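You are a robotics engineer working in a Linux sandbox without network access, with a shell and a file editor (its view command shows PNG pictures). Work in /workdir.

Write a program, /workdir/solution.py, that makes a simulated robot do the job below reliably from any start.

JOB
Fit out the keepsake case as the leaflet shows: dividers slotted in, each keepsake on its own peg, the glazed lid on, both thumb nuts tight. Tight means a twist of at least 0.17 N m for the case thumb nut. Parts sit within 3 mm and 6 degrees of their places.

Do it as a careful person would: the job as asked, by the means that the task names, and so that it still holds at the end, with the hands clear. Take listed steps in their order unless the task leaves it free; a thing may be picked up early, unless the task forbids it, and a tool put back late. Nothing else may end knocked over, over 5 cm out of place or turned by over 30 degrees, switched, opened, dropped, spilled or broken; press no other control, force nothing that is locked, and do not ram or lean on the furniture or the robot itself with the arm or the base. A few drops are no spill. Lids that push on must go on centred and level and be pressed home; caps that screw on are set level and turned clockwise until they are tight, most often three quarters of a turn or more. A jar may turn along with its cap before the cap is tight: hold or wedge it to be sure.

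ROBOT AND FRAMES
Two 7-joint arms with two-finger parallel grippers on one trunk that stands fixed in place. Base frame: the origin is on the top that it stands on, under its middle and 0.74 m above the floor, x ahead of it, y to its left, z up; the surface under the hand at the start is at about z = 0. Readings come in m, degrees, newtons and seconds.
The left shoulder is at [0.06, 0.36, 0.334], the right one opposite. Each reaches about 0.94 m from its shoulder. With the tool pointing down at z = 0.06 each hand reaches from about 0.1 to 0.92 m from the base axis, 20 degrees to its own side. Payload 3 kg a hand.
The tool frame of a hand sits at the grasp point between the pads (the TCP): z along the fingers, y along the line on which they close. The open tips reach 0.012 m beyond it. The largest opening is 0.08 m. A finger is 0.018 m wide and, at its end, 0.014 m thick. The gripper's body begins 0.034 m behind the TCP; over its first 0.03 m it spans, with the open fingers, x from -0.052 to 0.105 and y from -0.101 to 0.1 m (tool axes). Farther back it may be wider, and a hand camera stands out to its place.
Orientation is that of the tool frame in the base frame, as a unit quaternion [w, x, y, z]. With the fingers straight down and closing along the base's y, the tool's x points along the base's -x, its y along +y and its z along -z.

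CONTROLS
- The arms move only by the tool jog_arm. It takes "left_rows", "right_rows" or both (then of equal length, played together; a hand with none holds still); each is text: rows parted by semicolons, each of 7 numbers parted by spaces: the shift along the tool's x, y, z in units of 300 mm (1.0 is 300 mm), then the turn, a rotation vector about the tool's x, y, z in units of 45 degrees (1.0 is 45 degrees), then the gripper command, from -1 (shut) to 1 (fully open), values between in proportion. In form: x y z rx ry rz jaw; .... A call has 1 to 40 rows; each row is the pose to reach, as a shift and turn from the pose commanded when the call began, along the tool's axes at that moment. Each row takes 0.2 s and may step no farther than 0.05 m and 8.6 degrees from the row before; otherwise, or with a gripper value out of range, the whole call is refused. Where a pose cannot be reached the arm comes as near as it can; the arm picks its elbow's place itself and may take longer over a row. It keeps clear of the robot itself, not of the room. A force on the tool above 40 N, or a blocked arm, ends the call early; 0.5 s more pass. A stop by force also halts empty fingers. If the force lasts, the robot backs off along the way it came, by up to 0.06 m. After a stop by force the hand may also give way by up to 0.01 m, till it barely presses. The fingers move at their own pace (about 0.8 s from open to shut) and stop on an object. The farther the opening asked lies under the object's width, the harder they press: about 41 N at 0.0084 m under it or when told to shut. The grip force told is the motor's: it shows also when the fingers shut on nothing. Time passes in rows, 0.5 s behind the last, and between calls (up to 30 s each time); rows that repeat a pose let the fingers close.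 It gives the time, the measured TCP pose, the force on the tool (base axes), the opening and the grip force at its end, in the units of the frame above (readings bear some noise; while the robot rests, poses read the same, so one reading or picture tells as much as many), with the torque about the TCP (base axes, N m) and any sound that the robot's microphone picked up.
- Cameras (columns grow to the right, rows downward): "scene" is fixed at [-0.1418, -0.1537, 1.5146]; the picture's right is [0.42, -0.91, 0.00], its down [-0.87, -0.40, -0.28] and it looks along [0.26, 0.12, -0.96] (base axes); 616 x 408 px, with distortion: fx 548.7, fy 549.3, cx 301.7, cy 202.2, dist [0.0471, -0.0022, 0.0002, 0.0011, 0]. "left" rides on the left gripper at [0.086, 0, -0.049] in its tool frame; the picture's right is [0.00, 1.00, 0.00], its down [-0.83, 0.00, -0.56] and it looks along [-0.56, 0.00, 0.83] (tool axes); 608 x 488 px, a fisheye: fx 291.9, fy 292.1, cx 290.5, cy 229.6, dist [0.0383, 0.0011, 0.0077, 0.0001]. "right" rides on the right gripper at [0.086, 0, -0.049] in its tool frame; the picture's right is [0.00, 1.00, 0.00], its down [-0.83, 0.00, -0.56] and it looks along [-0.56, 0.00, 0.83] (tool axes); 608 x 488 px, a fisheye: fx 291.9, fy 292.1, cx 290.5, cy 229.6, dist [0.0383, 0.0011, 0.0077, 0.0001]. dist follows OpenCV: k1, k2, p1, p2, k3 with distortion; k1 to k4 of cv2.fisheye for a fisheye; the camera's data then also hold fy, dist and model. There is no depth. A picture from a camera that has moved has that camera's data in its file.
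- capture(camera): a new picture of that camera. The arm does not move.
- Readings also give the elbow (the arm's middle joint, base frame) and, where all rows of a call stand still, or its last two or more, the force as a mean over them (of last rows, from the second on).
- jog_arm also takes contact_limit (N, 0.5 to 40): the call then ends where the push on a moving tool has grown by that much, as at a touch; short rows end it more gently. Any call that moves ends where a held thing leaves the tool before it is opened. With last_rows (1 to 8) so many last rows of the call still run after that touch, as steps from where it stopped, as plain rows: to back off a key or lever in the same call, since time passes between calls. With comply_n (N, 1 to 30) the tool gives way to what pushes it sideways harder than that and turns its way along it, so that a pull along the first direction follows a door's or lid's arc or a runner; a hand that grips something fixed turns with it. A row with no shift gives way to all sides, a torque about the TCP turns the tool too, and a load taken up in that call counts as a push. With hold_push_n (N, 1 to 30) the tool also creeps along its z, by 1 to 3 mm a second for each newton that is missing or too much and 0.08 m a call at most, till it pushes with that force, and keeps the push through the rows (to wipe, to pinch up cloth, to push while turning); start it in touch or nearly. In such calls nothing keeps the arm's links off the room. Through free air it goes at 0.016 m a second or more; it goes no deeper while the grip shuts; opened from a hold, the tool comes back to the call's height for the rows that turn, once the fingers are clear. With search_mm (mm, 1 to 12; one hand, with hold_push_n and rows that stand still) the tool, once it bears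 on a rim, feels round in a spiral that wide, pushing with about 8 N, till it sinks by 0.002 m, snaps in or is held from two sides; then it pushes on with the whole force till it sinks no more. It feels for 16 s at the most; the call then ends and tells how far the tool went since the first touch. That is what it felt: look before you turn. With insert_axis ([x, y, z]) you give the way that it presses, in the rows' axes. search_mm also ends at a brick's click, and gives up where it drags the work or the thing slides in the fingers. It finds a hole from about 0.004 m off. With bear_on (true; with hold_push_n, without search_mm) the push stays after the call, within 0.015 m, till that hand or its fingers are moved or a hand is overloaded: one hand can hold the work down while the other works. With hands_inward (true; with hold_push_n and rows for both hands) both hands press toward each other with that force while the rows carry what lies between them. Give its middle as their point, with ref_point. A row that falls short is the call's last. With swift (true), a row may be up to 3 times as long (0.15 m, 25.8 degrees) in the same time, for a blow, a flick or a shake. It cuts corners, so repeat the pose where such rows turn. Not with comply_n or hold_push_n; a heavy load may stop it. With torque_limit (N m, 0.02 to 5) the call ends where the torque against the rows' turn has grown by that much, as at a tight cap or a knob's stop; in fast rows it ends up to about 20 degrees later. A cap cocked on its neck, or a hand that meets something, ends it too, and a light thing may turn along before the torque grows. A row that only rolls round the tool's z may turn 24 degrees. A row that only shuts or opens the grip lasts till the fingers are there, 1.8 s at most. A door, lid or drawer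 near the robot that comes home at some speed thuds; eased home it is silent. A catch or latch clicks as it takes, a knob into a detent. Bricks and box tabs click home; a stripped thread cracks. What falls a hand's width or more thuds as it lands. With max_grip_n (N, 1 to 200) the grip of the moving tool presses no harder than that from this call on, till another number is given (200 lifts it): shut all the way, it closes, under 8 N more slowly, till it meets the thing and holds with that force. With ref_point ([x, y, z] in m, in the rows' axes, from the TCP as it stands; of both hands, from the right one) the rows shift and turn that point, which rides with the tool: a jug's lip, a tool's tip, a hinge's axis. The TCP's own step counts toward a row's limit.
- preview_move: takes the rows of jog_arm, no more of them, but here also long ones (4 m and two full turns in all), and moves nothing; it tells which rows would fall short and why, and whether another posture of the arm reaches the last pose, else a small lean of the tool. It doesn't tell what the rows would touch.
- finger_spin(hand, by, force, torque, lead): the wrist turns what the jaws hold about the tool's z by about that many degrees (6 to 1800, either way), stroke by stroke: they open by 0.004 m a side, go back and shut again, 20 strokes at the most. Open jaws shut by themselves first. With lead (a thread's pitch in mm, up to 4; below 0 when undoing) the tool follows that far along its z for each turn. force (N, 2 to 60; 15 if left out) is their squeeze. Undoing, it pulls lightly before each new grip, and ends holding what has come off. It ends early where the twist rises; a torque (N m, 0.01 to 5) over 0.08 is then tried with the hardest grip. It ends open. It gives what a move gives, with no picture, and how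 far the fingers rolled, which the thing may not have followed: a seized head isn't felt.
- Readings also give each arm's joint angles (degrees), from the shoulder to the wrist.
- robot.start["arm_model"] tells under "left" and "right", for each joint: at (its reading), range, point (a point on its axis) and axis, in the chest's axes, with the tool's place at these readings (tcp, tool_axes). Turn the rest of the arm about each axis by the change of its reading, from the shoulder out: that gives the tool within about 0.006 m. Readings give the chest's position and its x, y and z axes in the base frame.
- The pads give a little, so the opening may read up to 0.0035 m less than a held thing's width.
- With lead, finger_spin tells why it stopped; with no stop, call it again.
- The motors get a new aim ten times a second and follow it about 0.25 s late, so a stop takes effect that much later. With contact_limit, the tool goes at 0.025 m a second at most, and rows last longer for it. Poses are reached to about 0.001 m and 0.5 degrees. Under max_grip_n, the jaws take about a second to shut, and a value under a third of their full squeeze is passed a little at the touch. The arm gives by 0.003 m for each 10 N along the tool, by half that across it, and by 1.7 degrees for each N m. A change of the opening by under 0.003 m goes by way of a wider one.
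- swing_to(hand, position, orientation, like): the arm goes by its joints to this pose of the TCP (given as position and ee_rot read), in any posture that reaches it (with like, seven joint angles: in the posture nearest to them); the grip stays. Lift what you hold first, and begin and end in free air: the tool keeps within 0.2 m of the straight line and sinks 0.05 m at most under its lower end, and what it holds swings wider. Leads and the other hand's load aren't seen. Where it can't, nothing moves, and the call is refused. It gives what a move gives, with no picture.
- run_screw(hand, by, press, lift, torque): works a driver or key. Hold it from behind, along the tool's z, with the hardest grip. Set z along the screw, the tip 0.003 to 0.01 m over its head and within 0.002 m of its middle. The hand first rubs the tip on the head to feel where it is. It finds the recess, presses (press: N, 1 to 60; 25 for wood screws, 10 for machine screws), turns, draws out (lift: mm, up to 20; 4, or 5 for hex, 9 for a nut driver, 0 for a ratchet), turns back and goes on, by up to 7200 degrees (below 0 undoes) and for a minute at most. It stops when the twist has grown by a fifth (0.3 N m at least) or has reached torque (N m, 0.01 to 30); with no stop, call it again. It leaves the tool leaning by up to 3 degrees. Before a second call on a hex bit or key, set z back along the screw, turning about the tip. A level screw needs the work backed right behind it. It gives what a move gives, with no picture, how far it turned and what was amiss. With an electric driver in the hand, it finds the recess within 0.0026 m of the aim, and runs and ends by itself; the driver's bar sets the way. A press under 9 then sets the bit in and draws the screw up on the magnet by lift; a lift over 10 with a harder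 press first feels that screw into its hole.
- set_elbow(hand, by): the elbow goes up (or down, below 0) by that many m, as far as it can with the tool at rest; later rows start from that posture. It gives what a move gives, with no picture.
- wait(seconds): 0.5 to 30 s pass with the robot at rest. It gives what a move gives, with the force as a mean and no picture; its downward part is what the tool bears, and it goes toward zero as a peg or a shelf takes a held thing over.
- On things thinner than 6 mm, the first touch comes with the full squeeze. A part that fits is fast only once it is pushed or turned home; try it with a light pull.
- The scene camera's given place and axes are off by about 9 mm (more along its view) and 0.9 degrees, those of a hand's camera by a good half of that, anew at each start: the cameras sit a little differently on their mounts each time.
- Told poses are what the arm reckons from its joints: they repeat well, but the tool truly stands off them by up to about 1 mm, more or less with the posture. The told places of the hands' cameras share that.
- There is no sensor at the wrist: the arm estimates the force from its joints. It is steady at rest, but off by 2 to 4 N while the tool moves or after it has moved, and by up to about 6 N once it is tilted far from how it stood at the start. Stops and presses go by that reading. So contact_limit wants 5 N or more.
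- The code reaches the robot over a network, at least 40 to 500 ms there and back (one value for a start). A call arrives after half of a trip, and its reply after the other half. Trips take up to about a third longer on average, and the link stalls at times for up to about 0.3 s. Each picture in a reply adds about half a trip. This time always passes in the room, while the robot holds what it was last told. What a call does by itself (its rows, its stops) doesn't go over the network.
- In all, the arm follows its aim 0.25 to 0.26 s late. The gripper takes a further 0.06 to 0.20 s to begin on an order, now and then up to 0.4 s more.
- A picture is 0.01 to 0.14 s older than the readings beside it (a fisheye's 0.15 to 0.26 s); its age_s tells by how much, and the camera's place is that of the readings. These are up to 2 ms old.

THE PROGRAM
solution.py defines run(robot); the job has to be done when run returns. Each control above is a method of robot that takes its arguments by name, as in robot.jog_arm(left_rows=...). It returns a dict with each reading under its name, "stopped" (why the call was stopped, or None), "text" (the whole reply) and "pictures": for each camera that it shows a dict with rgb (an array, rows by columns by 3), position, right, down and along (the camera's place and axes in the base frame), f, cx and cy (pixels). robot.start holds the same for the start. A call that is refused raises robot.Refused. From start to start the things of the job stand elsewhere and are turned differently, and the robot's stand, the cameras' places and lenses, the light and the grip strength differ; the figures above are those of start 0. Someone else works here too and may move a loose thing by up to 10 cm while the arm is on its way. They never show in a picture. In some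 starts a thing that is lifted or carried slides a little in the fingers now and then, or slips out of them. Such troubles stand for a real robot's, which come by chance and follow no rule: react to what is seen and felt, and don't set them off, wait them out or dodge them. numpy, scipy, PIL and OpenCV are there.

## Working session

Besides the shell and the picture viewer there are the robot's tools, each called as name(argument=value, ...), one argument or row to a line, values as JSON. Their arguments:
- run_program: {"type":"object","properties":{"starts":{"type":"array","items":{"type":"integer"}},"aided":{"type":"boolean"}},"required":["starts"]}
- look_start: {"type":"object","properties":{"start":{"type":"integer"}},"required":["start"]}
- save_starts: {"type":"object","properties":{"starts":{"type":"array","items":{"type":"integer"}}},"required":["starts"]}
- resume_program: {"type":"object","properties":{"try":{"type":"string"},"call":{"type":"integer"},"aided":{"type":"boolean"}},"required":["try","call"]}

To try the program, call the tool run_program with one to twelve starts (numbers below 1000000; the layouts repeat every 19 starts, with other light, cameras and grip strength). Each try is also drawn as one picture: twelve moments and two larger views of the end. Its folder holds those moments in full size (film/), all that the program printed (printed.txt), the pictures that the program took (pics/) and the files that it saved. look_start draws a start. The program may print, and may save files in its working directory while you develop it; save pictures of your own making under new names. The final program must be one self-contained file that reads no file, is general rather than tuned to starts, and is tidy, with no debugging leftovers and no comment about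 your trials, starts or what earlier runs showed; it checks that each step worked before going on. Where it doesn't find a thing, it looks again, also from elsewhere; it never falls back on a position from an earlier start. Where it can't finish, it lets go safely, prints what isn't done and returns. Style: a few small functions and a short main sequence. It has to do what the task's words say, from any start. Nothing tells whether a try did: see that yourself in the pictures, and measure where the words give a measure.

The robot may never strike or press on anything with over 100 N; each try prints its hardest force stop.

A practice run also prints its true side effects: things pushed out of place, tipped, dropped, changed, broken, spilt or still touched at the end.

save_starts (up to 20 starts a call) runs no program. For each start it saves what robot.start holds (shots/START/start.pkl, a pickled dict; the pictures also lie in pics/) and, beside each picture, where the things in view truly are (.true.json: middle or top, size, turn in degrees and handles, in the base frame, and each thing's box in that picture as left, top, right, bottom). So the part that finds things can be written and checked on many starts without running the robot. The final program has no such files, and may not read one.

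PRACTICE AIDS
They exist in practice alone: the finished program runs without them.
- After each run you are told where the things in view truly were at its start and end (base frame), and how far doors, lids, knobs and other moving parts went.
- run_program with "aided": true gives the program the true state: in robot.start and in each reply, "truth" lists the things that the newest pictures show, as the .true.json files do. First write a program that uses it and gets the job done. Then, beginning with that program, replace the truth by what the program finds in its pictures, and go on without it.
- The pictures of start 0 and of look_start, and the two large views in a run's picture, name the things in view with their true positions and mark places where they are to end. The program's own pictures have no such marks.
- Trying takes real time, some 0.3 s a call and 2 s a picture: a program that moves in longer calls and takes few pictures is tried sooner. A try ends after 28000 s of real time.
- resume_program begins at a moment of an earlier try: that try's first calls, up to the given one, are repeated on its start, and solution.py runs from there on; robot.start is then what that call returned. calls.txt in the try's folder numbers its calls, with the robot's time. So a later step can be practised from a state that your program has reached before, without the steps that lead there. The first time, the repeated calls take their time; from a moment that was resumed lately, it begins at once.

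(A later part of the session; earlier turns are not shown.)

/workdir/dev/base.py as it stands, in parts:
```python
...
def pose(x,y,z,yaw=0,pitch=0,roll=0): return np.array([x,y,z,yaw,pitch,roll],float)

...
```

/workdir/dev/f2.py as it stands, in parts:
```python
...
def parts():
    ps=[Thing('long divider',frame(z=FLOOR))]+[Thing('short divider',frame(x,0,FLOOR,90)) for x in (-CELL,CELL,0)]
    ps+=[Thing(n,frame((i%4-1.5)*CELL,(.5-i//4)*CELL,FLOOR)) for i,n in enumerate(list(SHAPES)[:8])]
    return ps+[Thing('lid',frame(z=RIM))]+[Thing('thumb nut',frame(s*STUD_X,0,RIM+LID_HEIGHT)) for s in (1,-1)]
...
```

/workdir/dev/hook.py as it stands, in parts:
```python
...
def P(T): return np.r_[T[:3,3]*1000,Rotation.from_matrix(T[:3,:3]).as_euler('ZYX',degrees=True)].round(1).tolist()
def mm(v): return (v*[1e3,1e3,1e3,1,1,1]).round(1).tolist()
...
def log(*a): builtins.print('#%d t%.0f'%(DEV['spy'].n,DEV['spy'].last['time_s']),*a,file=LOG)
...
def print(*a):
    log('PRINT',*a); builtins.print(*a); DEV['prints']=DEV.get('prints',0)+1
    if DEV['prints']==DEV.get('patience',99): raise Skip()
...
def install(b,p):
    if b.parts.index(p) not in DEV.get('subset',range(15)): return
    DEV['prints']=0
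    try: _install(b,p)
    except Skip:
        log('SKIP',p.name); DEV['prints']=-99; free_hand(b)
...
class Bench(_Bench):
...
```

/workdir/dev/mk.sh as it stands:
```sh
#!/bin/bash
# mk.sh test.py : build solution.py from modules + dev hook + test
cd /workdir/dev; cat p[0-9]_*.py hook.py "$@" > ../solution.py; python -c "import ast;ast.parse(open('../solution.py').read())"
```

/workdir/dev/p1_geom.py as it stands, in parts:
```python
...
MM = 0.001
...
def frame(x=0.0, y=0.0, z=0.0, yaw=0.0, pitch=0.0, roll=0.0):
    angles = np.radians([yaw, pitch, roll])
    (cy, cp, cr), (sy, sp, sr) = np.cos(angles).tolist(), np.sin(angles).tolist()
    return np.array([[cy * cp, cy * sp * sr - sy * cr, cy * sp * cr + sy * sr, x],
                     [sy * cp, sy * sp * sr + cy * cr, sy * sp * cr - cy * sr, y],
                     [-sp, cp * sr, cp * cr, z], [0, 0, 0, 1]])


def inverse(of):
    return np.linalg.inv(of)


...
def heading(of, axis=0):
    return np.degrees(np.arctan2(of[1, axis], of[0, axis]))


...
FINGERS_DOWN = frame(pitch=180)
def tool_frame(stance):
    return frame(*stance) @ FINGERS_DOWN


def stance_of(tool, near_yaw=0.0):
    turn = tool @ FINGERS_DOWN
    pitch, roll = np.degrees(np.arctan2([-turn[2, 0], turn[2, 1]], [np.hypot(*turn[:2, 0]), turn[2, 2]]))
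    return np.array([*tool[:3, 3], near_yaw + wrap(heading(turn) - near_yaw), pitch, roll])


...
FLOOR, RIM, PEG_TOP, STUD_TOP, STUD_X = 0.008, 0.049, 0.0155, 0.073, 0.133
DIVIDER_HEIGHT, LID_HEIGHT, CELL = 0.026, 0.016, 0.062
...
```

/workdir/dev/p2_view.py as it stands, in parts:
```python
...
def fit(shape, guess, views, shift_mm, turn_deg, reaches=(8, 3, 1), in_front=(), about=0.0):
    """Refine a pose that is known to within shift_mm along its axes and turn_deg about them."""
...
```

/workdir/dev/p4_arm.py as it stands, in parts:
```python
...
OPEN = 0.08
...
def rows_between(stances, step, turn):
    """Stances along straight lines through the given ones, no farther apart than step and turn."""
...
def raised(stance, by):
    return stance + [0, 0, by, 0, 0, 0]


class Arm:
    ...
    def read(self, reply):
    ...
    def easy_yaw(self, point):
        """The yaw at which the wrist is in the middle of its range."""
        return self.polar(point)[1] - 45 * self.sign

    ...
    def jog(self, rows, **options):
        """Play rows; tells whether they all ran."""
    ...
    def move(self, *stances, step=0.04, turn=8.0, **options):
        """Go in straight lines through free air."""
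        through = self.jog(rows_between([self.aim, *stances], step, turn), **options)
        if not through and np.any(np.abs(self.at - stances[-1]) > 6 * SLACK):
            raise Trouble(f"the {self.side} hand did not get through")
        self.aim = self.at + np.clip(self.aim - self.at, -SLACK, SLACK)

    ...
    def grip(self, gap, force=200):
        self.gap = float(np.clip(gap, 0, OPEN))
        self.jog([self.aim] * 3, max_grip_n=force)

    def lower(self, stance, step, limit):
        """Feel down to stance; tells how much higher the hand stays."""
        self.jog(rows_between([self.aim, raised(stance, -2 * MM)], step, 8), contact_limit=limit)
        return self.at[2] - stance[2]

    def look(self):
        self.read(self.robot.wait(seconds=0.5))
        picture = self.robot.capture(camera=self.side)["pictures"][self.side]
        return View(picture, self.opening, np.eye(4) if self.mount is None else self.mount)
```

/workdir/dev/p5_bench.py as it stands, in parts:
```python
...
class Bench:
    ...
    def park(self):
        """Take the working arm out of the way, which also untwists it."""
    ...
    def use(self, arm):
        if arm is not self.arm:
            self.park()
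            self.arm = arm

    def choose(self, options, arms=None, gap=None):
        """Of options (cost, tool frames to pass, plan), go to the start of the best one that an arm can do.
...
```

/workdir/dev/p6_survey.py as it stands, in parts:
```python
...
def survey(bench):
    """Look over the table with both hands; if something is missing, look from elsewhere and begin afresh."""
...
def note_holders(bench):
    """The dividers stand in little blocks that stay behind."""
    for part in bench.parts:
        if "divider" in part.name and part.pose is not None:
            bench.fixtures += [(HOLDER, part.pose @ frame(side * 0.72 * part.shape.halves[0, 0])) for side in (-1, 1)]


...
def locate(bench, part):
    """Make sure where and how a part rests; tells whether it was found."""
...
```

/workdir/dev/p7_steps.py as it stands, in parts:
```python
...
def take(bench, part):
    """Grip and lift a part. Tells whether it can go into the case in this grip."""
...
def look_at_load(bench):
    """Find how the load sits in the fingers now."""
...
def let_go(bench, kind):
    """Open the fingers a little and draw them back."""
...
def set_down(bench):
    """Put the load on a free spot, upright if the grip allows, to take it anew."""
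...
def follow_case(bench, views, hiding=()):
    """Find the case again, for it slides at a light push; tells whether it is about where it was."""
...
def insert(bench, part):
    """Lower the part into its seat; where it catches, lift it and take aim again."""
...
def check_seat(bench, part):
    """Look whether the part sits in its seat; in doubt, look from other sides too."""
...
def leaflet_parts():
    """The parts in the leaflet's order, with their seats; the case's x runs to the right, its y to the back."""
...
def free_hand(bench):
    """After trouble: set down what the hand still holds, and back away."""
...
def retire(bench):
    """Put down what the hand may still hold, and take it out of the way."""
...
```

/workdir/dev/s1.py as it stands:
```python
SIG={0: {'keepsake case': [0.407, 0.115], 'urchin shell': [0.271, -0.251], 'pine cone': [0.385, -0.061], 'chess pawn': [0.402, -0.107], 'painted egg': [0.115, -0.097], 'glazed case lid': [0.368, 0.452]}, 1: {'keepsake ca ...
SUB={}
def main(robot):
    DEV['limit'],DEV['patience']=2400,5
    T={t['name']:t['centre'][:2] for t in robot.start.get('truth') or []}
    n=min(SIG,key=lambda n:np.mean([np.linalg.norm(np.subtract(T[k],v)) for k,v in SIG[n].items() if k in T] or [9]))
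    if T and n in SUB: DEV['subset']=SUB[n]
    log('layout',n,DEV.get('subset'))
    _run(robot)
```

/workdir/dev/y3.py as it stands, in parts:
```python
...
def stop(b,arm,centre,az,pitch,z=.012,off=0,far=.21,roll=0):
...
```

```bash
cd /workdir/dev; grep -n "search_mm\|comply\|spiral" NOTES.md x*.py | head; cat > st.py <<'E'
import sys,glob,re,collections
rows=collections.defaultdict(list)
for f in sorted(sum([glob.glob(f'/workdir/runs/{n}_*/log.txt') for n in sys.argv[1:]],[])):
    cur=None; seq=[]
    def flush():
        if cur: rows[cur].append((f.split('/')[3],list(seq)))
    for l in open(f):
        if '=====' in l:
            flush(); cur=l.split('===== ')[1].split(' cpu')[0]; seq=[]; aim=False
        elif ' take_aim goal' in l: g=eval(l.split('goal ')[1].split(' case')[0]); seq.append('(y%d r%d)'%(g[3],round(g[5]))); aim=True
        elif ' lower left' in l and aim: seq.append(l.split()[4]); aim=False
        elif 'MISS' in l: seq.append('X'); aim=False
        elif 'PRINT' in l: seq.append('|'); aim=False
    flush()
for k,v in rows.items():
    print('==',k,'n',len(v),'with miss',sum('X' in s for _,s in v),'misses',sum(s.count('X') for _,s in v), 'lefts',sorted(float(s[-1]) for _,s in v if s and s[-1][0] in '-0123456789')[::3])
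    for r,s in v:
        if 'X' in s or k=='urchin shell': print('   ',r,' '.join(s)[:250])
E
python st.py 029 032
```

```text
x1.py:47:            ok=R.jog([R.at]*2,hold_push_n=8,search_mm=2); print('search',ok,(R.at-st)*[1e3,1e3,1e3,1,1,1],R.force)
x4.py:26:        L.jog([L.aim]*2,hold_push_n=8,search_mm=2); say('search',L,st); L.look()
== long divider n 23 with miss 1 misses 1 lefts [-2.1, -1.5, -1.4, -1.3, -1.2, -1.1, -0.6, 0.1]
    032_start87 (y89 r0) 10.1 X | (y90 r0) -0.3
== short divider n 69 with miss 3 misses 7 lefts [-1.3, -1.0, -0.9, -0.8, -0.6, -0.5, -0.5, -0.4, -0.4, -0.4, -0.4, -0.3, -0.3, -0.2, -0.2, -0.1, -0.1, -0.0, 0.1, 0.2, 0.4, 0.6, 1.3]
    029_start59 (y0 r0) 10.6 X | (y-180 r0) 0.3
    029_start65 (y179 r0) 20.2 X | (y0 r0) 25.8 X | (y-180 r0) 23.9 X | (y0 r0) 24.2 X | (y-180 r0) 24.4 X |
    032_start87 (y180 r0) 32.7 X | (y180 r0) 1.3
== urchin shell n 23 with miss 12 misses 40 lefts [1.2, 1.7, 2.0, 2.2, 2.4, 2.4, 2.7, 3.2]
    029_start58 (y-44 r7) 2.4
    029_start59 (y-45 r7) 8.8 X (y-45 r7) 2.6
    029_start60 (y134 r-7) 7.0 X (y135 r-7) 7.2 X (y135 r-7) 1.4
    029_start61 (y-44 r7) 6.0 X (y-44 r7) 2.1
    029_start62 (y-44 r7) 2.2
    029_start63 (y130 r-7) 7.1 X (y130 r-7) 2.4
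    029_start65 (y-44 r7) 2.4
    029_start66 (y-44 r7) 5.2 X (y-44 r7) 3.2
    029_start70 (y135 r-7) 6.4 X (y134 r-7) 7.4 X (y135 r-7) 8.7 X (y135 r-7) 10.1 X | (y-45 r7) 8.9 X (y-45 r7) 2.1
    029_start72 (y-45 r7) 5.3 X (y-45 r7) 5.8 X (y-45 r7) 2.7
    029_start74 (y-44 r7) 1.6
    032_start59 (y-44 r7) 2.4
    032_start61 (y134 r-7) 8.0 X (y134 r-7) 7.5 X (y134 r-7) 9.4 X (y134 r-7) 10.0 X | (y-45 r7) 7.8 X (y-45 r7) 2.4
    032_start64 | (y-45 r7) 5.6 X (y-45 r7) 6.2 X (y-45 r7) 7.9 X (y-45 r7) 6.3 X | (y0 r7) X (y-90 r7) X (y-90 r7) 9.0 X (y-90 r7) 9.3 X | (y0 r8) 7.2 X (y0 r7) 8.1 X (y0 r8) X (y0 r8) X | (y-150 r-7) X (y-150 r-7) X (y-150 r-7) X (y-149 r-7) X |
    032_start65 (y-45 r7) 2.9
    032_start70 (y135 r-7) 6.2 X (y135 r-7) 5.7 X (y135 r-7) 2.3
    032_start76 (y-44 r7) 2.0
    032_start86 (y-44 r7) 9.9 X (y-45 r7) 2.9
    032_start87 (y-44 r7) 1.2
    032_start88 (y134 r-7) 7.5 X (y134 r-7) 7.0 X (y134 r-7) 6.7 X (y134 r-7) 2.6
    032_start90 (y126 r-7) 1.7
    032_start92 | | | | (y-39 r7) 1.9
    032_start94 (y135 r-7) 2.0
== pine cone n 23 with miss 0 misses 0 lefts [-2.1, -1.0, -0.8, -0.6, -0.5, -0.4, -0.0, 4.5]
== thread reel n 23 with miss 0 misses 0 lefts [-0.9, -0.5, -0.1, 0.1, 0.4, 0.5, 0.7, 1.2]
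== table bell n 23 with miss 0 misses 0 lefts [-2.2, -0.9, 0.0, 0.4, 0.8, 1.0, 1.5, 1.8]
== bottle cork n 23 with miss 2 misses 2 lefts [-0.8, -0.6, -0.1, 0.1, 0.1, 0.3, 0.4, 0.8]
    029_start65 (y44 r0) X | (y-44 r0) 0.0
    032_start87 (y135 r0) 6.8 X (y135 r0) 0.4
== chess pawn n 23 with miss 1 misses 3 lefts [-1.5, -1.2, -1.1, -0.9, -0.7, -0.5, -0.1, 0.4]
    032_start64 (y-75 r0) 6.5 X (y-75 r0) 6.1 X (y-75 r0) 5.7 X (y-75 r0) -1.5
== toy lighthouse n 23 with miss 1 misses 1 lefts [-0.5, -0.3, -0.1, 0.1, 0.2, 0.5, 0.7]
    029_start66 (y-44 r0) 5.3 X (y-44 r0) -0.3
== painted egg n 21 with miss 1 misses 2 lefts [-1.2, -0.3, 0.0, 0.1, 0.3, 0.5, 0.9]
    032_start87 (y-44 r-3) 5.7 X (y-44 r-3) 5.7 X (y-44 r-3) 0.1
== lid n 21 with miss 5 misses 7 lefts [-0.4, 0.2, 0.4, 0.5, 0.6, 0.6, 0.8]
    029_start66 (y-89 r0) 6.1 X (y-90 r0) 0.8
    029_start72 (y-89 r0) 5.9 X (y-89 r0) 0.4
    032_start64 (y-89 r1) 8.2 X (y-89 r1) 2.6
    032_start65 (y90 r0) 6.5 X (y89 r0) 6.5 X | (y89 r0) 5.9 X (y90 r0) 0.6
    032_start76 (y-89 r0) 5.7 X (y-89 r0) 0.3
== thumb nut n 38 with miss 3 misses 30 lefts [6.2, 6.4, 6.6, 6.8, 6.9, 7.3]
    029_start59 (y-89 r0) 6.7 | (y-150 r0) 10.5 X (y-150 r0) 10.6 X (y-150 r0) 10.7 X (y-150 r0) 10.4 X | (y-30 r0) 10.7 X (y-30 r0) 10.7 X (y-30 r0) 10.6 X (y-30 r0) 10.6 X | (y-195 r0) 11.9 X (y-195 r0) 11.8 X (y-195 r0) 11.9 X (y-195 r0) 12.0 X | (y14 r0) 10.2 X 
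    029_start60 (y-89 r0) 6.8 | (y-151 r0) 10.2 X (y-151 r0) 10.4 X (y-151 r0) 10.6 X (y-151 r0) 10.3 X | (y-31 r0) 10.2 X (y-31 r0) 9.6 |
    029_start66 (y-89 r0) 6.9 | (y-30 r0) 10.8 X (y-30 r0) 11.0 X (y-30 r0) 10.9 X (y-30 r0) 10.8 X | (y-150 r0) 11.6 X (y-150 r0) 11.3 X (y-150 r0) 11.0 X (y-150 r0) 11.1 X | (y14 r0) 10.9 X (y14 r0) 10.7 X (y14 r0) 10.6 X (y14 r0) 10.8 X |
```

```bash
cd /workdir/dev
python - <<'E'
s=open('s1.py').read()
sig=[l for l in s.split('\n') if l.startswith('SIG=')][0]
open('x11.py','w').write('\n\n'+sig+'''
def main(robot):
    DEV['limit'],DEV['patience']=1100,3
    T={t['name']:t['centre'][:2] for t in robot.start.get('truth') or []}
    n=min(SIG,key=lambda n:np.mean([np.linalg.norm(np.subtract(T[k],v)) for k,v in SIG[n].items() if k in T] or [9]))
    b=Bench(robot,leaflet_parts())
    for b.arm in b.arms:
        b.arm.grip(0); b.arm.grip(0); log('GRIP',b.arm.side,robot.last[b.arm.side+'_grip_force']); b.arm.grip(OPEN)
        b.arm.move(raised(b.arm.aim, max(0, 0.37 - b.arm.aim[2]))); b.park()
    survey(b); note_holders(b)
    (nut_probe if n in (11,18) else shell_probe)(b)
    retire(b)

def nut_probe(b):
    robot=b.robot; install(b,b.parts[12]); part=b.parts[13]; DEV['part']=part
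    for _ in range(4):
        if b.load: set_down(b)
        locate(b,part)
        try:
            if take(b,part): break
        except Trouble as e: print(e); part.doubtful=True; free_hand(b)
    insert(b,part); arm=b.arm; b.load=None; seat=b.case.pose@part.seat
    def see(what):
        v=arm.look(); t=[t for t in robot.truth['case thumb nut'] if t['centre'][2]>.05][0]; c=robot.truth['keepsake case'][0]
        log('NUT',what,'yaw',t['yaw'],'case',c['yaw'],'at',t['centre'],'tool',mm(arm.at)[:4]); return v,t
    see('begin')
    for by in (360,720,720,330):
        r=arm.read(robot.finger_spin(hand=arm.side,by=by,force=20,torque=.19,lead=1.0)); arm.aim,arm.gap=arm.at,arm.opening
        v,t=see('spin %s'%r['fingers rolled'])
        nut=fit(part.shape,frame(*t['centre'][:2],t['foot_top_z'][0]),[v],(1.5,1.5,1),(.1,.1,.01)).pose
        arm.move(np.r_[nut[:2,3],nut[2,3]+part.kind.hold,arm.aim[3],0,0])
    def turn(what,force,dz,step,count,rows,start=25):
        gap=arm.gap; v=arm.look(); nut=fit(part.shape,frame(*arm.at[:2],seat[2,3]),[v],(1.5,1.5,1),(.1,.1,.01)).pose
        arm.move(np.r_[nut[:2,3],seat[2,3]+part.kind.hold+dz*MM,arm.easy_yaw(arm.aim)+start,0,0]); idle=arm.twist
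        arm.grip(0,force); arm.grip(0,force); felt=[]; op=[]; g=robot.last[arm.side+'_grip_force']
        for _ in range(count):
            arm.jog(rows_between([arm.aim,arm.aim-[0,0,0,step,0,0]],.01,8)+[arm.aim-[0,0,0,step,0,0]]*rows); felt.append(arm.twist); op.append(round(arm.opening*1e3,1))
        arm.grip(gap); log('felt',idle,felt,arm.twist,'grip',g,op); see(what)
    turn('approach 20N',20,0,4,16,2)
    turn('wring 42',42,0,5,11,2)
    turn('wring 200',200,0,5,11,2)
    turn('wring fast',200,0,80,1,2,40)
    turn('wring low',200,-2,5,11,2)
    turn('wring high',200,2.5,5,11,2)
    for tq in (.22,.26,.32):
        arm.move(np.r_[arm.aim[:2],seat[2,3]+part.kind.hold,arm.aim[3:]])
        r=arm.read(robot.finger_spin(hand=arm.side,by=120,force=40,torque=tq)); arm.aim,arm.gap=arm.at,arm.opening; see('spin tq %s %s'%(tq,r['fingers rolled']))
    turn('wring 200',200,0,5,11,2)
    part.seated=True; let_go(b,part.kind)

def shell_probe(b):
    robot=b.robot; part=b.parts[4]; b.use(b.arms[0]); arm=b.arm
    def stance(roll,in_hand,along=0,aside=0,yaw=45):
        unturned=frame(yaw=heading(FINGERS_DOWN@in_hand))
        seat=part.seat@frame(yaw=yaw)@frame(aside*MM,along*MM)@frame(z=.006,roll=roll)@frame(z=-.006)@unturned
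        tool=b.case.pose@seat@inverse(in_hand)
        return arm.stance(tool)
    def report(what,goal,left):
        l=robot.last; log('PROBE',what,'left %.1f'%(left*1e3),'lag',mm(arm.at-goal)[:2],'F',l['left_contact_force'],l['left_wrist_torque'],str(l['stopped'])[:150])
    def empty(rolls):
        ih=inverse(tool_frame([0,0,.022,0,0,0]))
        for roll,along in rolls:
            arm.gap=.0285; g=stance(roll,ih,along); b.choose([(0,[tool_frame(raised(g,.045))],None)])
            follow_case(b,[arm.look()]); g=stance(roll,ih,along); arm.jog(rows_between([arm.aim,raised(g,.021)],.01,8))
            left=arm.lower(raised(g,-5*MM),MM,7)-5*MM; report('empty roll %s along %s goal %s open %.1f'%(roll,along,mm(g),arm.opening*1e3),g,left); arm.move(raised(g,.045),step=.01)
    empty([(0,0),(3.5,0),(7,0),(7,2)])
    install(b,b.parts[0]); install(b,b.parts[1]); b.use(b.arms[0]); arm=b.arm
    empty([(7,0),(7,-1.5),(10,0)])
    DEV['part']=part
    for _ in range(5):
        if b.load: set_down(b)
        locate(b,part)
        try:
            if take(b,part): break
        except Trouble as e: print(e); part.doubtful=True; free_hand(b)
    arm=b.arm
    if arm.side!='left':
        class R:
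            def __getitem__(s,k): return robot.last[k.replace('left',arm.side)]
    def report(what,goal,left):
        l=robot.last; log('PROBE',what,'left %.1f'%(left*1e3),'lag',mm(arm.at-goal)[:2],'F',l[arm.side+'_contact_force'],l[arm.side+'_wrist_torque'],str(l['stopped'])[:150])
    def aim(roll,along,aside):
        g=stance(roll,b.in_hand,along,aside); b.choose([(0,[tool_frame(raised(g,.0495))],None)])
        view=look_at_load(b); follow_case(b,[view],[(part.shape,view.tool@b.in_hand)]); log('case',P(b.case.pose)[:4],robot.truth['keepsake case'][0]['centre'])
        return stance(roll,b.in_hand,along,aside)
    for roll,along,aside in [(7,0,0),(7,-1,0),(7,-2,0),(7,1,0),(3.5,0,0),(3.5,-1,0),(0,0,0),(7,-1,1.2),(7,-1,-1.2),(10,-1,0),(7,-3,0),(7,0,0)]:
        g=aim(roll,along,aside); arm.jog(rows_between([arm.aim,raised(g,.0125)],.01,8))
        report('roll %s along %s aside %s'%(roll,along,aside),g,arm.lower(g,MM,7)); arm.move(raised(g,.0495),step=.005)
    for roll,along,aside in [(7,-2.5,0),(7,-1,2),(7,1.5,0)]:
        g=aim(roll,along,aside); arm.jog(rows_between([arm.aim,raised(g,.0125)],.01,8))
        report('before search roll %s along %s aside %s'%(roll,along,aside),g,arm.lower(g,MM,7))
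        arm.jog([arm.aim]*2,hold_push_n=8,search_mm=3); report('searched',g,arm.at[2]-g[2]); arm.aim=arm.at; arm.move(raised(arm.aim,.045),step=.005)
    insert(b,part); let_go(b,part.kind); check_seat(b,part)
''')
E
./mk.sh x11.py; python - <<'E'
import sys; sys.path.insert(0,'/workdir/dev')
exec(''.join(open(f'/workdir/dev/{f}').read() for f in ['p1_geom.py']))
case=frame(.407,.115,.009,-90); seat=frame(-1.5*CELL,.5*CELL,FLOOR)
ih=inverse(tool_frame([0,0,.022,0,0,0])); unt=frame(yaw=heading(FINGERS_DOWN@ih))
for al in (0,2):
    s=seat@frame(yaw=45)@frame(0,al*MM)@frame(z=.006,roll=7)@frame(z=-.006)@unt
    print(stance_of(case@s@inverse(ih)), (case@seat)[:3,3])
E
```

```text
[ 4.36621206e-01  2.06621206e-01  3.88807384e-02 -4.50000000e+01
 -1.39288156e-14  7.00000000e+00] [0.438 0.208 0.017]
[ 4.38035419e-01  2.08035419e-01  3.88807384e-02 -4.50000000e+01
 -1.39288156e-14  7.00000000e+00] [0.438 0.208 0.017]
```

run_program(
  starts=[94,87,64,61,76],
  aided=true,
)

```text
start 94: the program ran to its end; ended at 660 s after 293 calls; force stops 0; side effects: none; picture: runs/033_start94/film.png
truly, at the start (base frame, m): keepsake case middle [0.407, 0.015, 0.046], turned -90.0 degrees; long divider middle [0.289, 0.015, 0.022], turned -90.0 degrees; short divider middle [0.242, 0.095, 0.022], turned -90.0 degrees; short divider middle [0.242, -0.065, 0.022], turned -90.0 degrees; short divider middle [0.197, 0.015, 0.022], turned -90.0 degrees; urchin shell middle [0.397, -0.173, 0.02], turned 55.0 degrees; pine cone middle [0.536, -0.261, 0.019], turned -138.0 degrees; thread reel middle [0.503, -0.171, 0.025], turned -41.0 degrees; table bell middle [0.474, -0.321, 0.027], turned 122.0 degrees; bottle cork middle [0.24, -0.214, 0.027],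 turned 128.0 degrees; toy lighthouse middle [0.254, -0.384, 0.019], turned -68.0 degrees; painted egg middle [0.219, -0.158, 0.026], turned 116.0 degrees; glazed case lid middle [0.356, 0.344, 0.017], turned -6.0 degrees; keepsake leaflet middle [0.635, 0.032, 0.133], turned -90.0 degrees; keepsake project board middle [0.347, 0.015, 0.01], turned -90.0 degrees
truly, at the end (base frame, m): keepsake case middle [0.407, 0.015, 0.046], turned -90.0 degrees; long divider middle [0.289, 0.015, 0.022], turned -90.0 degrees; short divider middle [0.242, 0.095, 0.022], turned -90.0 degrees; short divider middle [0.242, -0.065, 0.022], turned -90.0 degrees; short divider middle [0.197, 0.015, 0.022], turned -90.0 degrees; urchin shell middle [0.397, -0.173, 0.02], turned 55.0 degrees; pine cone middle [0.536, -0.261, 0.019], turned -138.0 degrees; thread reel middle [0.503, -0.171, 0.025], turned -41.0 degrees; table bell middle [0.474, -0.321, 0.027], turned 122.0 degrees; bottle cork middle [0.24, -0.214, 0.027], turned 128.0 degrees; chess pawn middle [0.108, -0.04, 0.019], turned 151.0 degrees; toy lighthouse middle [0.254, -0.384, 0.019], turned -68.0 degrees; painted egg middle [0.219, -0.158, 0.026], turned 116.0 degrees; glazed case lid middle [0.407, 0.014, 0.067], turned -90.0 degrees; case thumb nut middle [0.097, -0.185, 0.005], turned 57.0 degrees; case thumb nut middle [0.407, -0.118, 0.08], turned -81.0 degrees

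start 87: the program ran to its end; ended at 571 s after 286 calls; force stops 0; side effects: none; picture: runs/033_start87/film.png
truly, at the start (base frame, m): keepsake case middle [0.407, 0.215, 0.046], turned -90.0 degrees; long divider middle [0.289, 0.215, 0.022], turned -90.0 degrees; short divider middle [0.242, 0.295, 0.022], turned -90.0 degrees; short divider middle [0.242, 0.135, 0.022], turned -90.0 degrees; short divider middle [0.197, 0.215, 0.022], turned -90.0 degrees; urchin shell middle [0.294, -0.182, 0.011], turned -57.0 degrees; pine cone middle [0.2, -0.162, 0.019], turned -21.0 degrees; thread reel middle [0.242, -0.062, 0.025], turned 47.0 degrees; table bell middle [0.19, 0.11, 0.027], turned 32.0 degrees; bottle cork middle [0.55, -0.096, 0.018], turned -162.0 degrees; chess pawn middle [0.188, -0.097, 0.028], turned -152.0 degrees; toy lighthouse middle [0.454, -0.014, 0.028], turned -36.0 degrees; painted egg middle [0.409, -0.109, 0.026], turned 112.0 degrees; glazed case lid middle [0.288, 0.536, 0.017], turned 150.0 degrees; case thumb nut middle [0.43, -0.177, 0.005], turned 146.0 degrees; case thumb nut middle [0.352, -0.175, 0.005], turned -77.0 degrees
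truly, at the end (base frame, m): keepsake case middle [0.407, 0.217, 0.046], turned -91.0 degrees; short divider middle [0.242, 0.295, 0.022], turned -90.0 degrees; short divider middle [0.242, 0.135, 0.022], turned -90.0 degrees; short divider middle [0.197, 0.215, 0.022], turned -90.0 degrees; urchin shell middle [0.294, -0.182, 0.011], turned -57.0 degrees; pine cone middle [0.2, -0.162, 0.019], turned -21.0 degrees; thread reel middle [0.242, -0.062, 0.025], turned 47.0 degrees; table bell middle [0.19, 0.11, 0.027], turned 32.0 degrees; bottle cork middle [0.55, -0.096, 0.018], turned -162.0 degrees; toy lighthouse middle [0.454, -0.014, 0.028], turned -36.0 degrees; painted egg middle [0.409, -0.109, 0.026], turned 112.0 degrees; glazed case lid middle [0.407, 0.216, 0.067], turned 89.0 degrees; case thumb nut middle [0.404, 0.084, 0.08], turned 142.0 degrees; case thumb nut middle [0.352, -0.175, 0.005], turned -77.0 degrees

start 64: the program ran to its end; ended at 400 s after 201 calls; force stops 0; side effects: none; picture: runs/033_start64/film.png
truly, at the start (base frame, m): keepsake case middle [0.407, 0.215, 0.046], turned -90.0 degrees; long divider middle [0.289, 0.215, 0.022], turned -90.0 degrees; short divider middle [0.242, 0.295, 0.022], turned -90.0 degrees; short divider middle [0.242, 0.135, 0.022], turned -90.0 degrees; short divider middle [0.197, 0.215, 0.022], turned -90.0 degrees; urchin shell middle [0.589, -0.084, 0.011], turned -168.0 degrees; pine cone middle [0.265, -0.128, 0.028], turned 176.0 degrees; thread reel middle [0.127, -0.027, 0.013], turned -101.0 degrees; table bell middle [0.247, -0.172, 0.018], turned -100.0 degrees; bottle cork middle [0.185, -0.133, 0.027], turned -91.0 degrees; chess pawn middle [0.22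, 0.035, 0.028], turned 51.0 degrees; toy lighthouse middle [0.515, -0.119, 0.028], turned 159.0 degrees; painted egg middle [0.152, 0.25, 0.017], turned -76.0 degrees; glazed case lid middle [0.386, 0.544, 0.017], turned -64.0 degrees; case thumb nut middle [0.118, -0.113, 0.005], turned -61.0 degrees; case thumb nut middle [0.09, 0.213, 0.005], turned -16.0 degrees
truly, at the end (base frame, m): keepsake case middle [0.406, 0.215, 0.046], turned -90.0 degrees; long divider middle [0.407, 0.215, 0.03], turned -90.0 degrees; short divider middle [0.242, 0.295, 0.022], turned -90.0 degrees; short divider middle [0.406, 0.277, 0.03], turned 0.0 degrees; short divider middle [0.197, 0.215, 0.022], turned -90.0 degrees; urchin shell middle [0.45, 0.303, 0.028], turned -28.0 degrees; pine cone middle [0.265, -0.128, 0.028], turned 176.0 degrees; thread reel middle [0.127, -0.027, 0.013], turned -101.0 degrees; table bell middle [0.247, -0.172, 0.018], turned -100.0 degrees; bottle cork middle [0.185, -0.133, 0.027], turned -91.0 degrees; chess pawn middle [0.22, 0.035, 0.028], turned 51.0 degrees; toy lighthouse middle [0.515, -0.119, 0.028], turned 159.0 degrees; painted egg middle [0.152, 0.25, 0.017], turned -76.0 degrees; glazed case lid middle [0.386, 0.544, 0.017], turned -64.0 degrees; case thumb nut middle [0.118, -0.113, 0.005], turned -61.0 degrees; case thumb nut middle [0.09, 0.213, 0.005], turned -16.0 degrees
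Traceback (most recent call last):
  File "solution.py", line 1522, in run
    try: globals().get('main',_run)(robot)
         ~~~~~~~~~~~~~~~~~~~~~~~~~~^^^^^^^
  File "solution.py", line 1538, in main
    (nut_probe if n in (11,18) else shell_probe)(b)
    ~~~~~~~~~~~~~~~~~~~~~~~~~~~~~~~~~~~~~~~~~~~~^^^
  File "solution.py", line 1614, in shell_probe
    g=aim(roll,along,aside); arm.jog(rows_between([arm.aim,raised(g,.0125)],.01,8))
  File "solution.py", line 1610, in aim
    g=stance(roll,b.in_hand,along,aside); b.choose([(0,[tool_frame(raised(g,.0495))],None)])
                                          ~~~~~~~~^^^^^^^^^^^^^^^^^^^^^^^^^^^^^^^^^^^^^^^^^^
  File "solution.py", line 887, in choose
    move.arm.move(*route)
    ~~~~~~~~~~~~~^^^^^^^^
  File "solution.py", line 698, in move
    through = self.jog(rows_between([self.aim, *stances], step, turn), **options)
  File "solution.py", line 691, in jog
    raise Trouble("it slipped out of the fingers")
<run_path>.Trouble: it slipped out of the fingers

start 61: the program ran to its end; ended at 468 s after 286 calls; force stops 0; side effects: none; picture: runs/033_start61/film.png
truly, at the start (base frame, m): keepsake case middle [0.4, 0.117, 0.046], turned -90.0 degrees; long divider middle [0.282, 0.117, 0.022], turned -90.0 degrees; short divider middle [0.235, 0.197, 0.022], turned -90.0 degrees; short divider middle [0.236, 0.037, 0.022], turned -90.0 degrees; short divider middle [0.19, 0.117, 0.022], turned -90.0 degrees; urchin shell middle [0.288, -0.12, 0.02], turned -24.0 degrees; pine cone middle [0.226, -0.246, 0.019], turned 101.0 degrees; thread reel middle [0.609, -0.151, 0.016], turned -86.0 degrees; table bell middle [0.267, -0.19, 0.027], turned -67.0 degrees; bottle cork middle [0.497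, -0.197, 0.027], turned 5.0 degrees; chess pawn middle [0.126, -0.012, 0.01], turned 109.0 degrees; toy lighthouse middle [0.29, -0.268, 0.011], turned 178.0 degrees; painted egg middle [0.378, -0.262, 0.017], turned -126.0 degrees; glazed case lid middle [0.288, 0.401, 0.017], turned -167.0 degrees; case thumb nut middle [0.089, 0.159, 0.005], turned -178.0 degrees; case thumb nut middle [0.091, -0.114, 0.005], turned 21.0 degrees
truly, at the end (base frame, m): keepsake case middle [0.398, 0.12, 0.046], turned -89.0 degrees; long divider middle [0.399, 0.121, 0.03], turned -89.0 degrees; short divider middle [0.235, 0.197, 0.022], turned -90.0 degrees; short divider middle [0.236, 0.037, 0.022], turned -90.0 degrees; short divider middle [0.397, 0.183, 0.03], turned 1.0 degrees; urchin shell middle [0.439, 0.224, 0.028], turned -96.0 degrees; pine cone middle [0.226, -0.246, 0.019], turned 101.0 degrees; thread reel middle [0.609, -0.151, 0.016], turned -86.0 degrees; table bell middle [0.267, -0.19, 0.027], turned -67.0 degrees; bottle cork middle [0.497, -0.197, 0.027], turned 5.0 degrees; chess pawn middle [0.126, -0.012, 0.01], turned 109.0 degrees; toy lighthouse middle [0.29, -0.268, 0.011], turned 178.0 degrees; painted egg middle [0.378, -0.262, 0.017], turned -126.0 degrees; glazed case lid middle [0.288, 0.401, 0.017], turned -167.0 degrees; case thumb nut middle [0.089, 0.159, 0.005], turned -178.0 degrees; case thumb nut middle [0.091, -0.114, 0.005], turned 21.0 degrees
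Traceback (most recent call last):
  File "solution.py", line 1522, in run
    try: globals().get('main',_run)(robot)
         ~~~~~~~~~~~~~~~~~~~~~~~~~~^^^^^^^
  File "solution.py", line 1538, in main
    (nut_probe if n in (11,18) else shell_probe)(b)
    ~~~~~~~~~~~~~~~~~~~~~~~~~~~~~~~~~~~~~~~~~~~~^^^
  File "solution.py", line 1617, in shell_probe
    g=aim(roll,along,aside); arm.jog(rows_between([arm.aim,raised(g,.0125)],.01,8))
  File "solution.py", line 1610, in aim
    g=stance(roll,b.in_hand,along,aside); b.choose([(0,[tool_frame(raised(g,.0495))],None)])
                                          ~~~~~~~~^^^^^^^^^^^^^^^^^^^^^^^^^^^^^^^^^^^^^^^^^^
  File "solution.py", line 887, in choose
    move.arm.move(*route)
    ~~~~~~~~~~~~~^^^^^^^^
  File "solution.py", line 698, in move
    through = self.jog(rows_between([self.aim, *stances], step, turn), **options)
  File "solution.py", line 691, in jog
    raise Trouble("it slipped out of the fingers")
<run_path>.Trouble: it slipped out of the fingers

start 76: the program ran to its end; ended at 600 s after 335 calls; force stops 0; side effects: none; picture: runs/033_start76/film.png
truly, at the start (base frame, m): keepsake case middle [0.407, 0.115, 0.046], turned -90.0 degrees; long divider middle [0.289, 0.115, 0.022], turned -90.0 degrees; short divider middle [0.242, 0.195, 0.022], turned -90.0 degrees; short divider middle [0.242, 0.035, 0.022], turned -90.0 degrees; short divider middle [0.197, 0.115, 0.022], turned -90.0 degrees; urchin shell middle [0.271, -0.251, 0.011], turned 7.0 degrees; pine cone middle [0.385, -0.061, 0.028], turned -73.0 degrees; thread reel middle [0.131, 0.072, 0.016], turned 82.0 degrees; table bell middle [0.297, -0.053, 0.027], turned -177.0 degrees; bottle cork middle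 [0.472, -0.221, 0.027], turned -78.0 degrees; chess pawn middle [0.402, -0.107, 0.028], turned -66.0 degrees; toy lighthouse middle [0.176, -0.193, 0.028], turned -145.0 degrees; glazed case lid middle [0.368, 0.452, 0.017], turned -50.0 degrees; case thumb nut middle [0.453, -0.095, 0.014], turned 23.0 degrees; case thumb nut middle [0.4, -0.189, 0.014], turned -60.0 degrees; keepsake leaflet middle [0.63, 0.115, 0.133], turned -90.0 degrees
truly, at the end (base frame, m): keepsake case middle [0.412, 0.12, 0.046], turned -91.0 degrees; long divider middle [0.412, 0.12, 0.03], turned -91.0 degrees; short divider middle [0.413, 0.182, 0.03], turned -1.0 degrees; short divider middle [0.242, 0.035, 0.022], turned -90.0 degrees; urchin shell middle [0.444, 0.212, 0.028], turned 53.0 degrees; pine cone middle [0.385, -0.061, 0.028], turned -73.0 degrees; table bell middle [0.297, -0.053, 0.027], turned -177.0 degrees; bottle cork middle [0.472, -0.221, 0.027], turned -78.0 degrees; chess pawn middle [0.402, -0.107, 0.028], turned -66.0 degrees; toy lighthouse middle [0.176, -0.193, 0.028], turned -145.0 degrees; glazed case lid middle [0.368, 0.452, 0.017], turned -50.0 degrees; case thumb nut middle [0.453, -0.095, 0.014], turned 23.0 degrees; case thumb nut middle [0.4, -0.189, 0.014], turned -60.0 degrees
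```

```bash
cd /workdir; grep -h GRIP runs/033_start{94,87,64,61,76}/log.txt; for s in 94 87; do echo == $s; grep -E "NUT|felt|STOP|PRINT" runs/033_start$s/log.txt | cut -d' ' -f3- | sed 's/, / /g' | cut -c1-260; done
```

```text
#2 t3 GRIP left 16.0
#8 t18 GRIP right 17.4
#2 t3 GRIP left 17.2
#8 t14 GRIP right 17.2
#2 t3 GRIP left 26.3
#8 t15 GRIP right 24.0
#2 t3 GRIP left 30.7
#8 t16 GRIP right 31.2
#2 t3 GRIP left 30.1
#8 t16 GRIP right 26.3
== 94
NUT begin yaw -58.0 case -90.0 at [0.406 -0.118 0.086] tool [406.2 -119.6 95.5 -105.3]
NUT spin 360.0 yaw -59.0 case -90.0 at [0.405 -0.118 0.085] tool [405.0 -118.6 94.8 -105.5]
NUT spin 720.0 yaw -61.0 case -90.0 at [0.404 -0.118 0.083] tool [404.1 -118.7 93.1 -106.8]
NUT spin 720.0 yaw -61.0 case -91.0 at [0.402 -0.118 0.081] tool [402.7 -117.2 90.9 -107.0]
NUT spin 330.0 yaw -32.0 case -91.0 at [0.401 -0.118 0.08] tool [402.2 -118.8 91.6 -257.4]
felt 0.0 [-0.09 -0.02 -0.02 0.15 0.07 0.11 0.1 0.07 0.04 0.13 0.22 0.4 0.28 0.21 0.15 0.11] 0.12 grip 22.5 [23.8 23.8 23.8 23.7 23.7 23.8 23.8 23.7 23.7 23.7 23.7 23.8 24.1 24.2 24.3 24.2]
NUT approach 20N yaw -75.0 case -91.0 at [0.402 -0.118 0.08] tool [402.3 -118.7 89.4 -138.4]
felt -0.05 [0.12 0.06 0.23 0.21 0.15 0.17 0.12 0.0 0.0 0.12 0.22] 0.13 grip 22.1 [24.2 23.8 23.7 23.8 24.1 24.2 24.3 24.1 23.8 23.8 24.1]
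NUT wring 42 yaw -78.0 case -91.0 at [0.403 -0.118 0.08] tool [403.0 -117.9 89.7 -129.1]
felt 0.18 [0.08 0.07 0.04 0.08 0.22 0.0 0.15 -0.1 -0.01 0.38 0.2] 0.03 grip 22.3 [24.3 24.1 23.8 23.7 23.9 24.2 24.3 24.1 23.9 23.7 23.8]
NUT wring 200 yaw -79.0 case -90.0 at [0.404 -0.118 0.08] tool [404.6 -117.6 89.2 -129.0]
felt 0.05 [0.07] -0.01 grip 21.7 [24.3]
NUT wring fast yaw -79.0 case -90.0 at [0.405 -0.118 0.08] tool [405.5 -117.2 89.9 -139.0]
felt -0.09 [0.13 -0.05 0.05 0.23 0.32 0.08 0.19 0.13 0.06 0.15 0.21] -0.02 grip 22.3 [24.3 24.1 23.9 23.7 23.8 24.2 24.3 24.2 23.9 23.7 23.9]
NUT wring low yaw -79.0 case -90.0 at [0.406 -0.118 0.08] tool [406.1 -117.6 87.7 -129.1]
felt 0.09 [0.23 0.09 -0.05 0.15 0.34 0.07 0.09 -0.02 0.02 0.05 0.28] 0.04 grip 22.2 [24.1 23.9 23.7 23.5 23.7 23.9 24.1 23.9 23.7 23.5 23.7]
NUT wring high yaw -79.0 case -90.0 at [0.407 -0.118 0.08] tool [407.3 -117.5 92.2 -128.8]
finger_spin STOP the twist at the wrist rose to the torque asked for ['fingers rolled: 28.0' 'strokes: 2' 'stopped: the twist at the wrist rose to the torque asked for'] [19 35 35 117 -32 38 -82]
NUT spin tq 0.22 28.0 yaw -80.0 case -90.0 at [0.407 -0.118 0.08] tool [407.6 -117.5 89.4 -156.9]
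NUT spin tq 0.26 120.0 yaw -80.0 case -90.0 at [0.407 -0.118 0.08] tool [406.8 -118.2 89.7 -277.1]
NUT spin tq 0.32 120.0 yaw -81.0 case -90.0 at [0.406 -0.118 0.08] tool [406.3 -117.1 90.0 -277.0]
felt 0.06 [0.07 0.18 -0.12 0.09 0.14 0.05 0.12 0.13 0.08 -0.02 0.12] -0.04 grip 22.6 [24.2 24.2 24.1 23.7 23.8 24.1 24.3 24.2 24.1 23.8 23.8]
NUT wring 200 yaw -81.0 case -90.0 at [0.407 -0.118 0.08] tool [406.9 -118.6 89.4 -129.1]
== 87
NUT begin yaw 163.0 case -90.0 at [0.407 0.081 0.086] tool [406.9 80.6 96.9 -90.2]
NUT spin 360.0 yaw 163.0 case -90.0 at [0.407 0.081 0.085] tool [406.6 80.4 95.6 -90.2]
NUT spin 720.0 yaw 164.0 case -91.0 at [0.403 0.081 0.083] tool [402.5 81.1 94.4 -270.4]
NUT spin 720.0 yaw 164.0 case -91.0 at [0.401 0.08 0.081] tool [400.6 80.2 91.2 -271.0]
NUT spin 330.0 yaw -166.0 case -92.0 at [0.399 0.08 0.08] tool [398.5 80.0 91.2 -241.3]
felt 0.23 [0.24 0.22 0.23 0.3 0.41 0.4 0.42 0.49 0.43 0.43 0.45 0.43 0.42 0.3 0.28 0.36] 0.24 grip 21.6 [23.7 23.7 23.7 23.7 23.7 23.7 23.7 23.7 23.7 23.7 23.7 23.7 23.7 24.0 24.3 24.3]
NUT approach 20N yaw 147.0 case -92.0 at [0.401 0.081 0.08] tool [400.1 79.0 89.5 -123.3]
felt 0.27 [0.21 0.28 0.23 0.43 0.43 0.32 0.19 0.13 0.16 0.39 0.4] 0.21 grip 22.2 [24.3 24.0 23.7 23.7 24.0 24.3 24.3 24.0 24.0 23.7 24.0]
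NUT wring 42 yaw 146.0 case -91.0 at [0.402 0.081 0.08] tool [401.9 81.9 89.3 -114.5]
felt 0.25 [0.31 0.22 0.21 0.34 0.43 0.36 0.29 0.17 0.29 0.35 0.45] 0.2 grip 22.4 [24.3 24.3 24.0 23.7 24.0 24.3 24.3 24.3 24.0 23.7 24.0]
NUT wring 200 yaw 146.0 case -91.0 at [0.403 0.081 0.08] tool [402.8 82.6 89.7 -114.4]
felt 0.34 [0.21] 0.17 grip 22.0 [24.3]
NUT wring fast yaw 146.0 case -91.0 at [0.404 0.082 0.08] tool [403.7 83.1 89.5 -124.1]
felt 0.22 [0.21 0.23 0.33 0.41 0.45 0.45 0.33 0.31 0.3 0.48 0.52] 0.28 grip 21.8 [24.3 24.3 24.0 23.7 23.7 24.0 24.3 24.3 24.0 23.7 23.7]
NUT wring low yaw 145.0 case -91.0 at [0.405 0.082 0.08] tool [404.8 82.9 87.7 -114.2]
felt 0.35 [0.37 0.2 0.25 0.33 0.43 0.44 0.26 0.33 0.35 0.32 0.59] 0.42 grip 22.3 [24.0 24.0 23.7 23.4 23.4 23.7 24.0 24.0 23.7 23.4 23.4]
NUT wring high yaw 145.0 case -91.0 at [0.406 0.083 0.08] tool [406.2 83.4 92.0 -113.8]
NUT spin tq 0.22 120.0 yaw 143.0 case -91.0 at [0.404 0.084 0.08] tool [404.0 83.1 90.2 -243.9]
NUT spin tq 0.26 120.0 yaw 143.0 case -91.0 at [0.404 0.084 0.08] tool [403.4 82.6 90.1 -243.8]
NUT spin tq 0.32 120.0 yaw 142.0 case -91.0 at [0.403 0.083 0.08] tool [402.5 83.4 90.0 -243.5]
felt 0.34 [0.45 0.32 0.37 0.36 0.48 0.43 0.3 0.27 0.13 0.09 0.25] 0.15 grip 22.0 [24.3 24.3 24.0 23.7 23.7 24.0 24.3 24.3 24.0 24.0 23.7]
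NUT wring 200 yaw 142.0 case -91.0 at [0.404 0.084 0.08] tool [404.4 82.4 89.0 -113.9]
```

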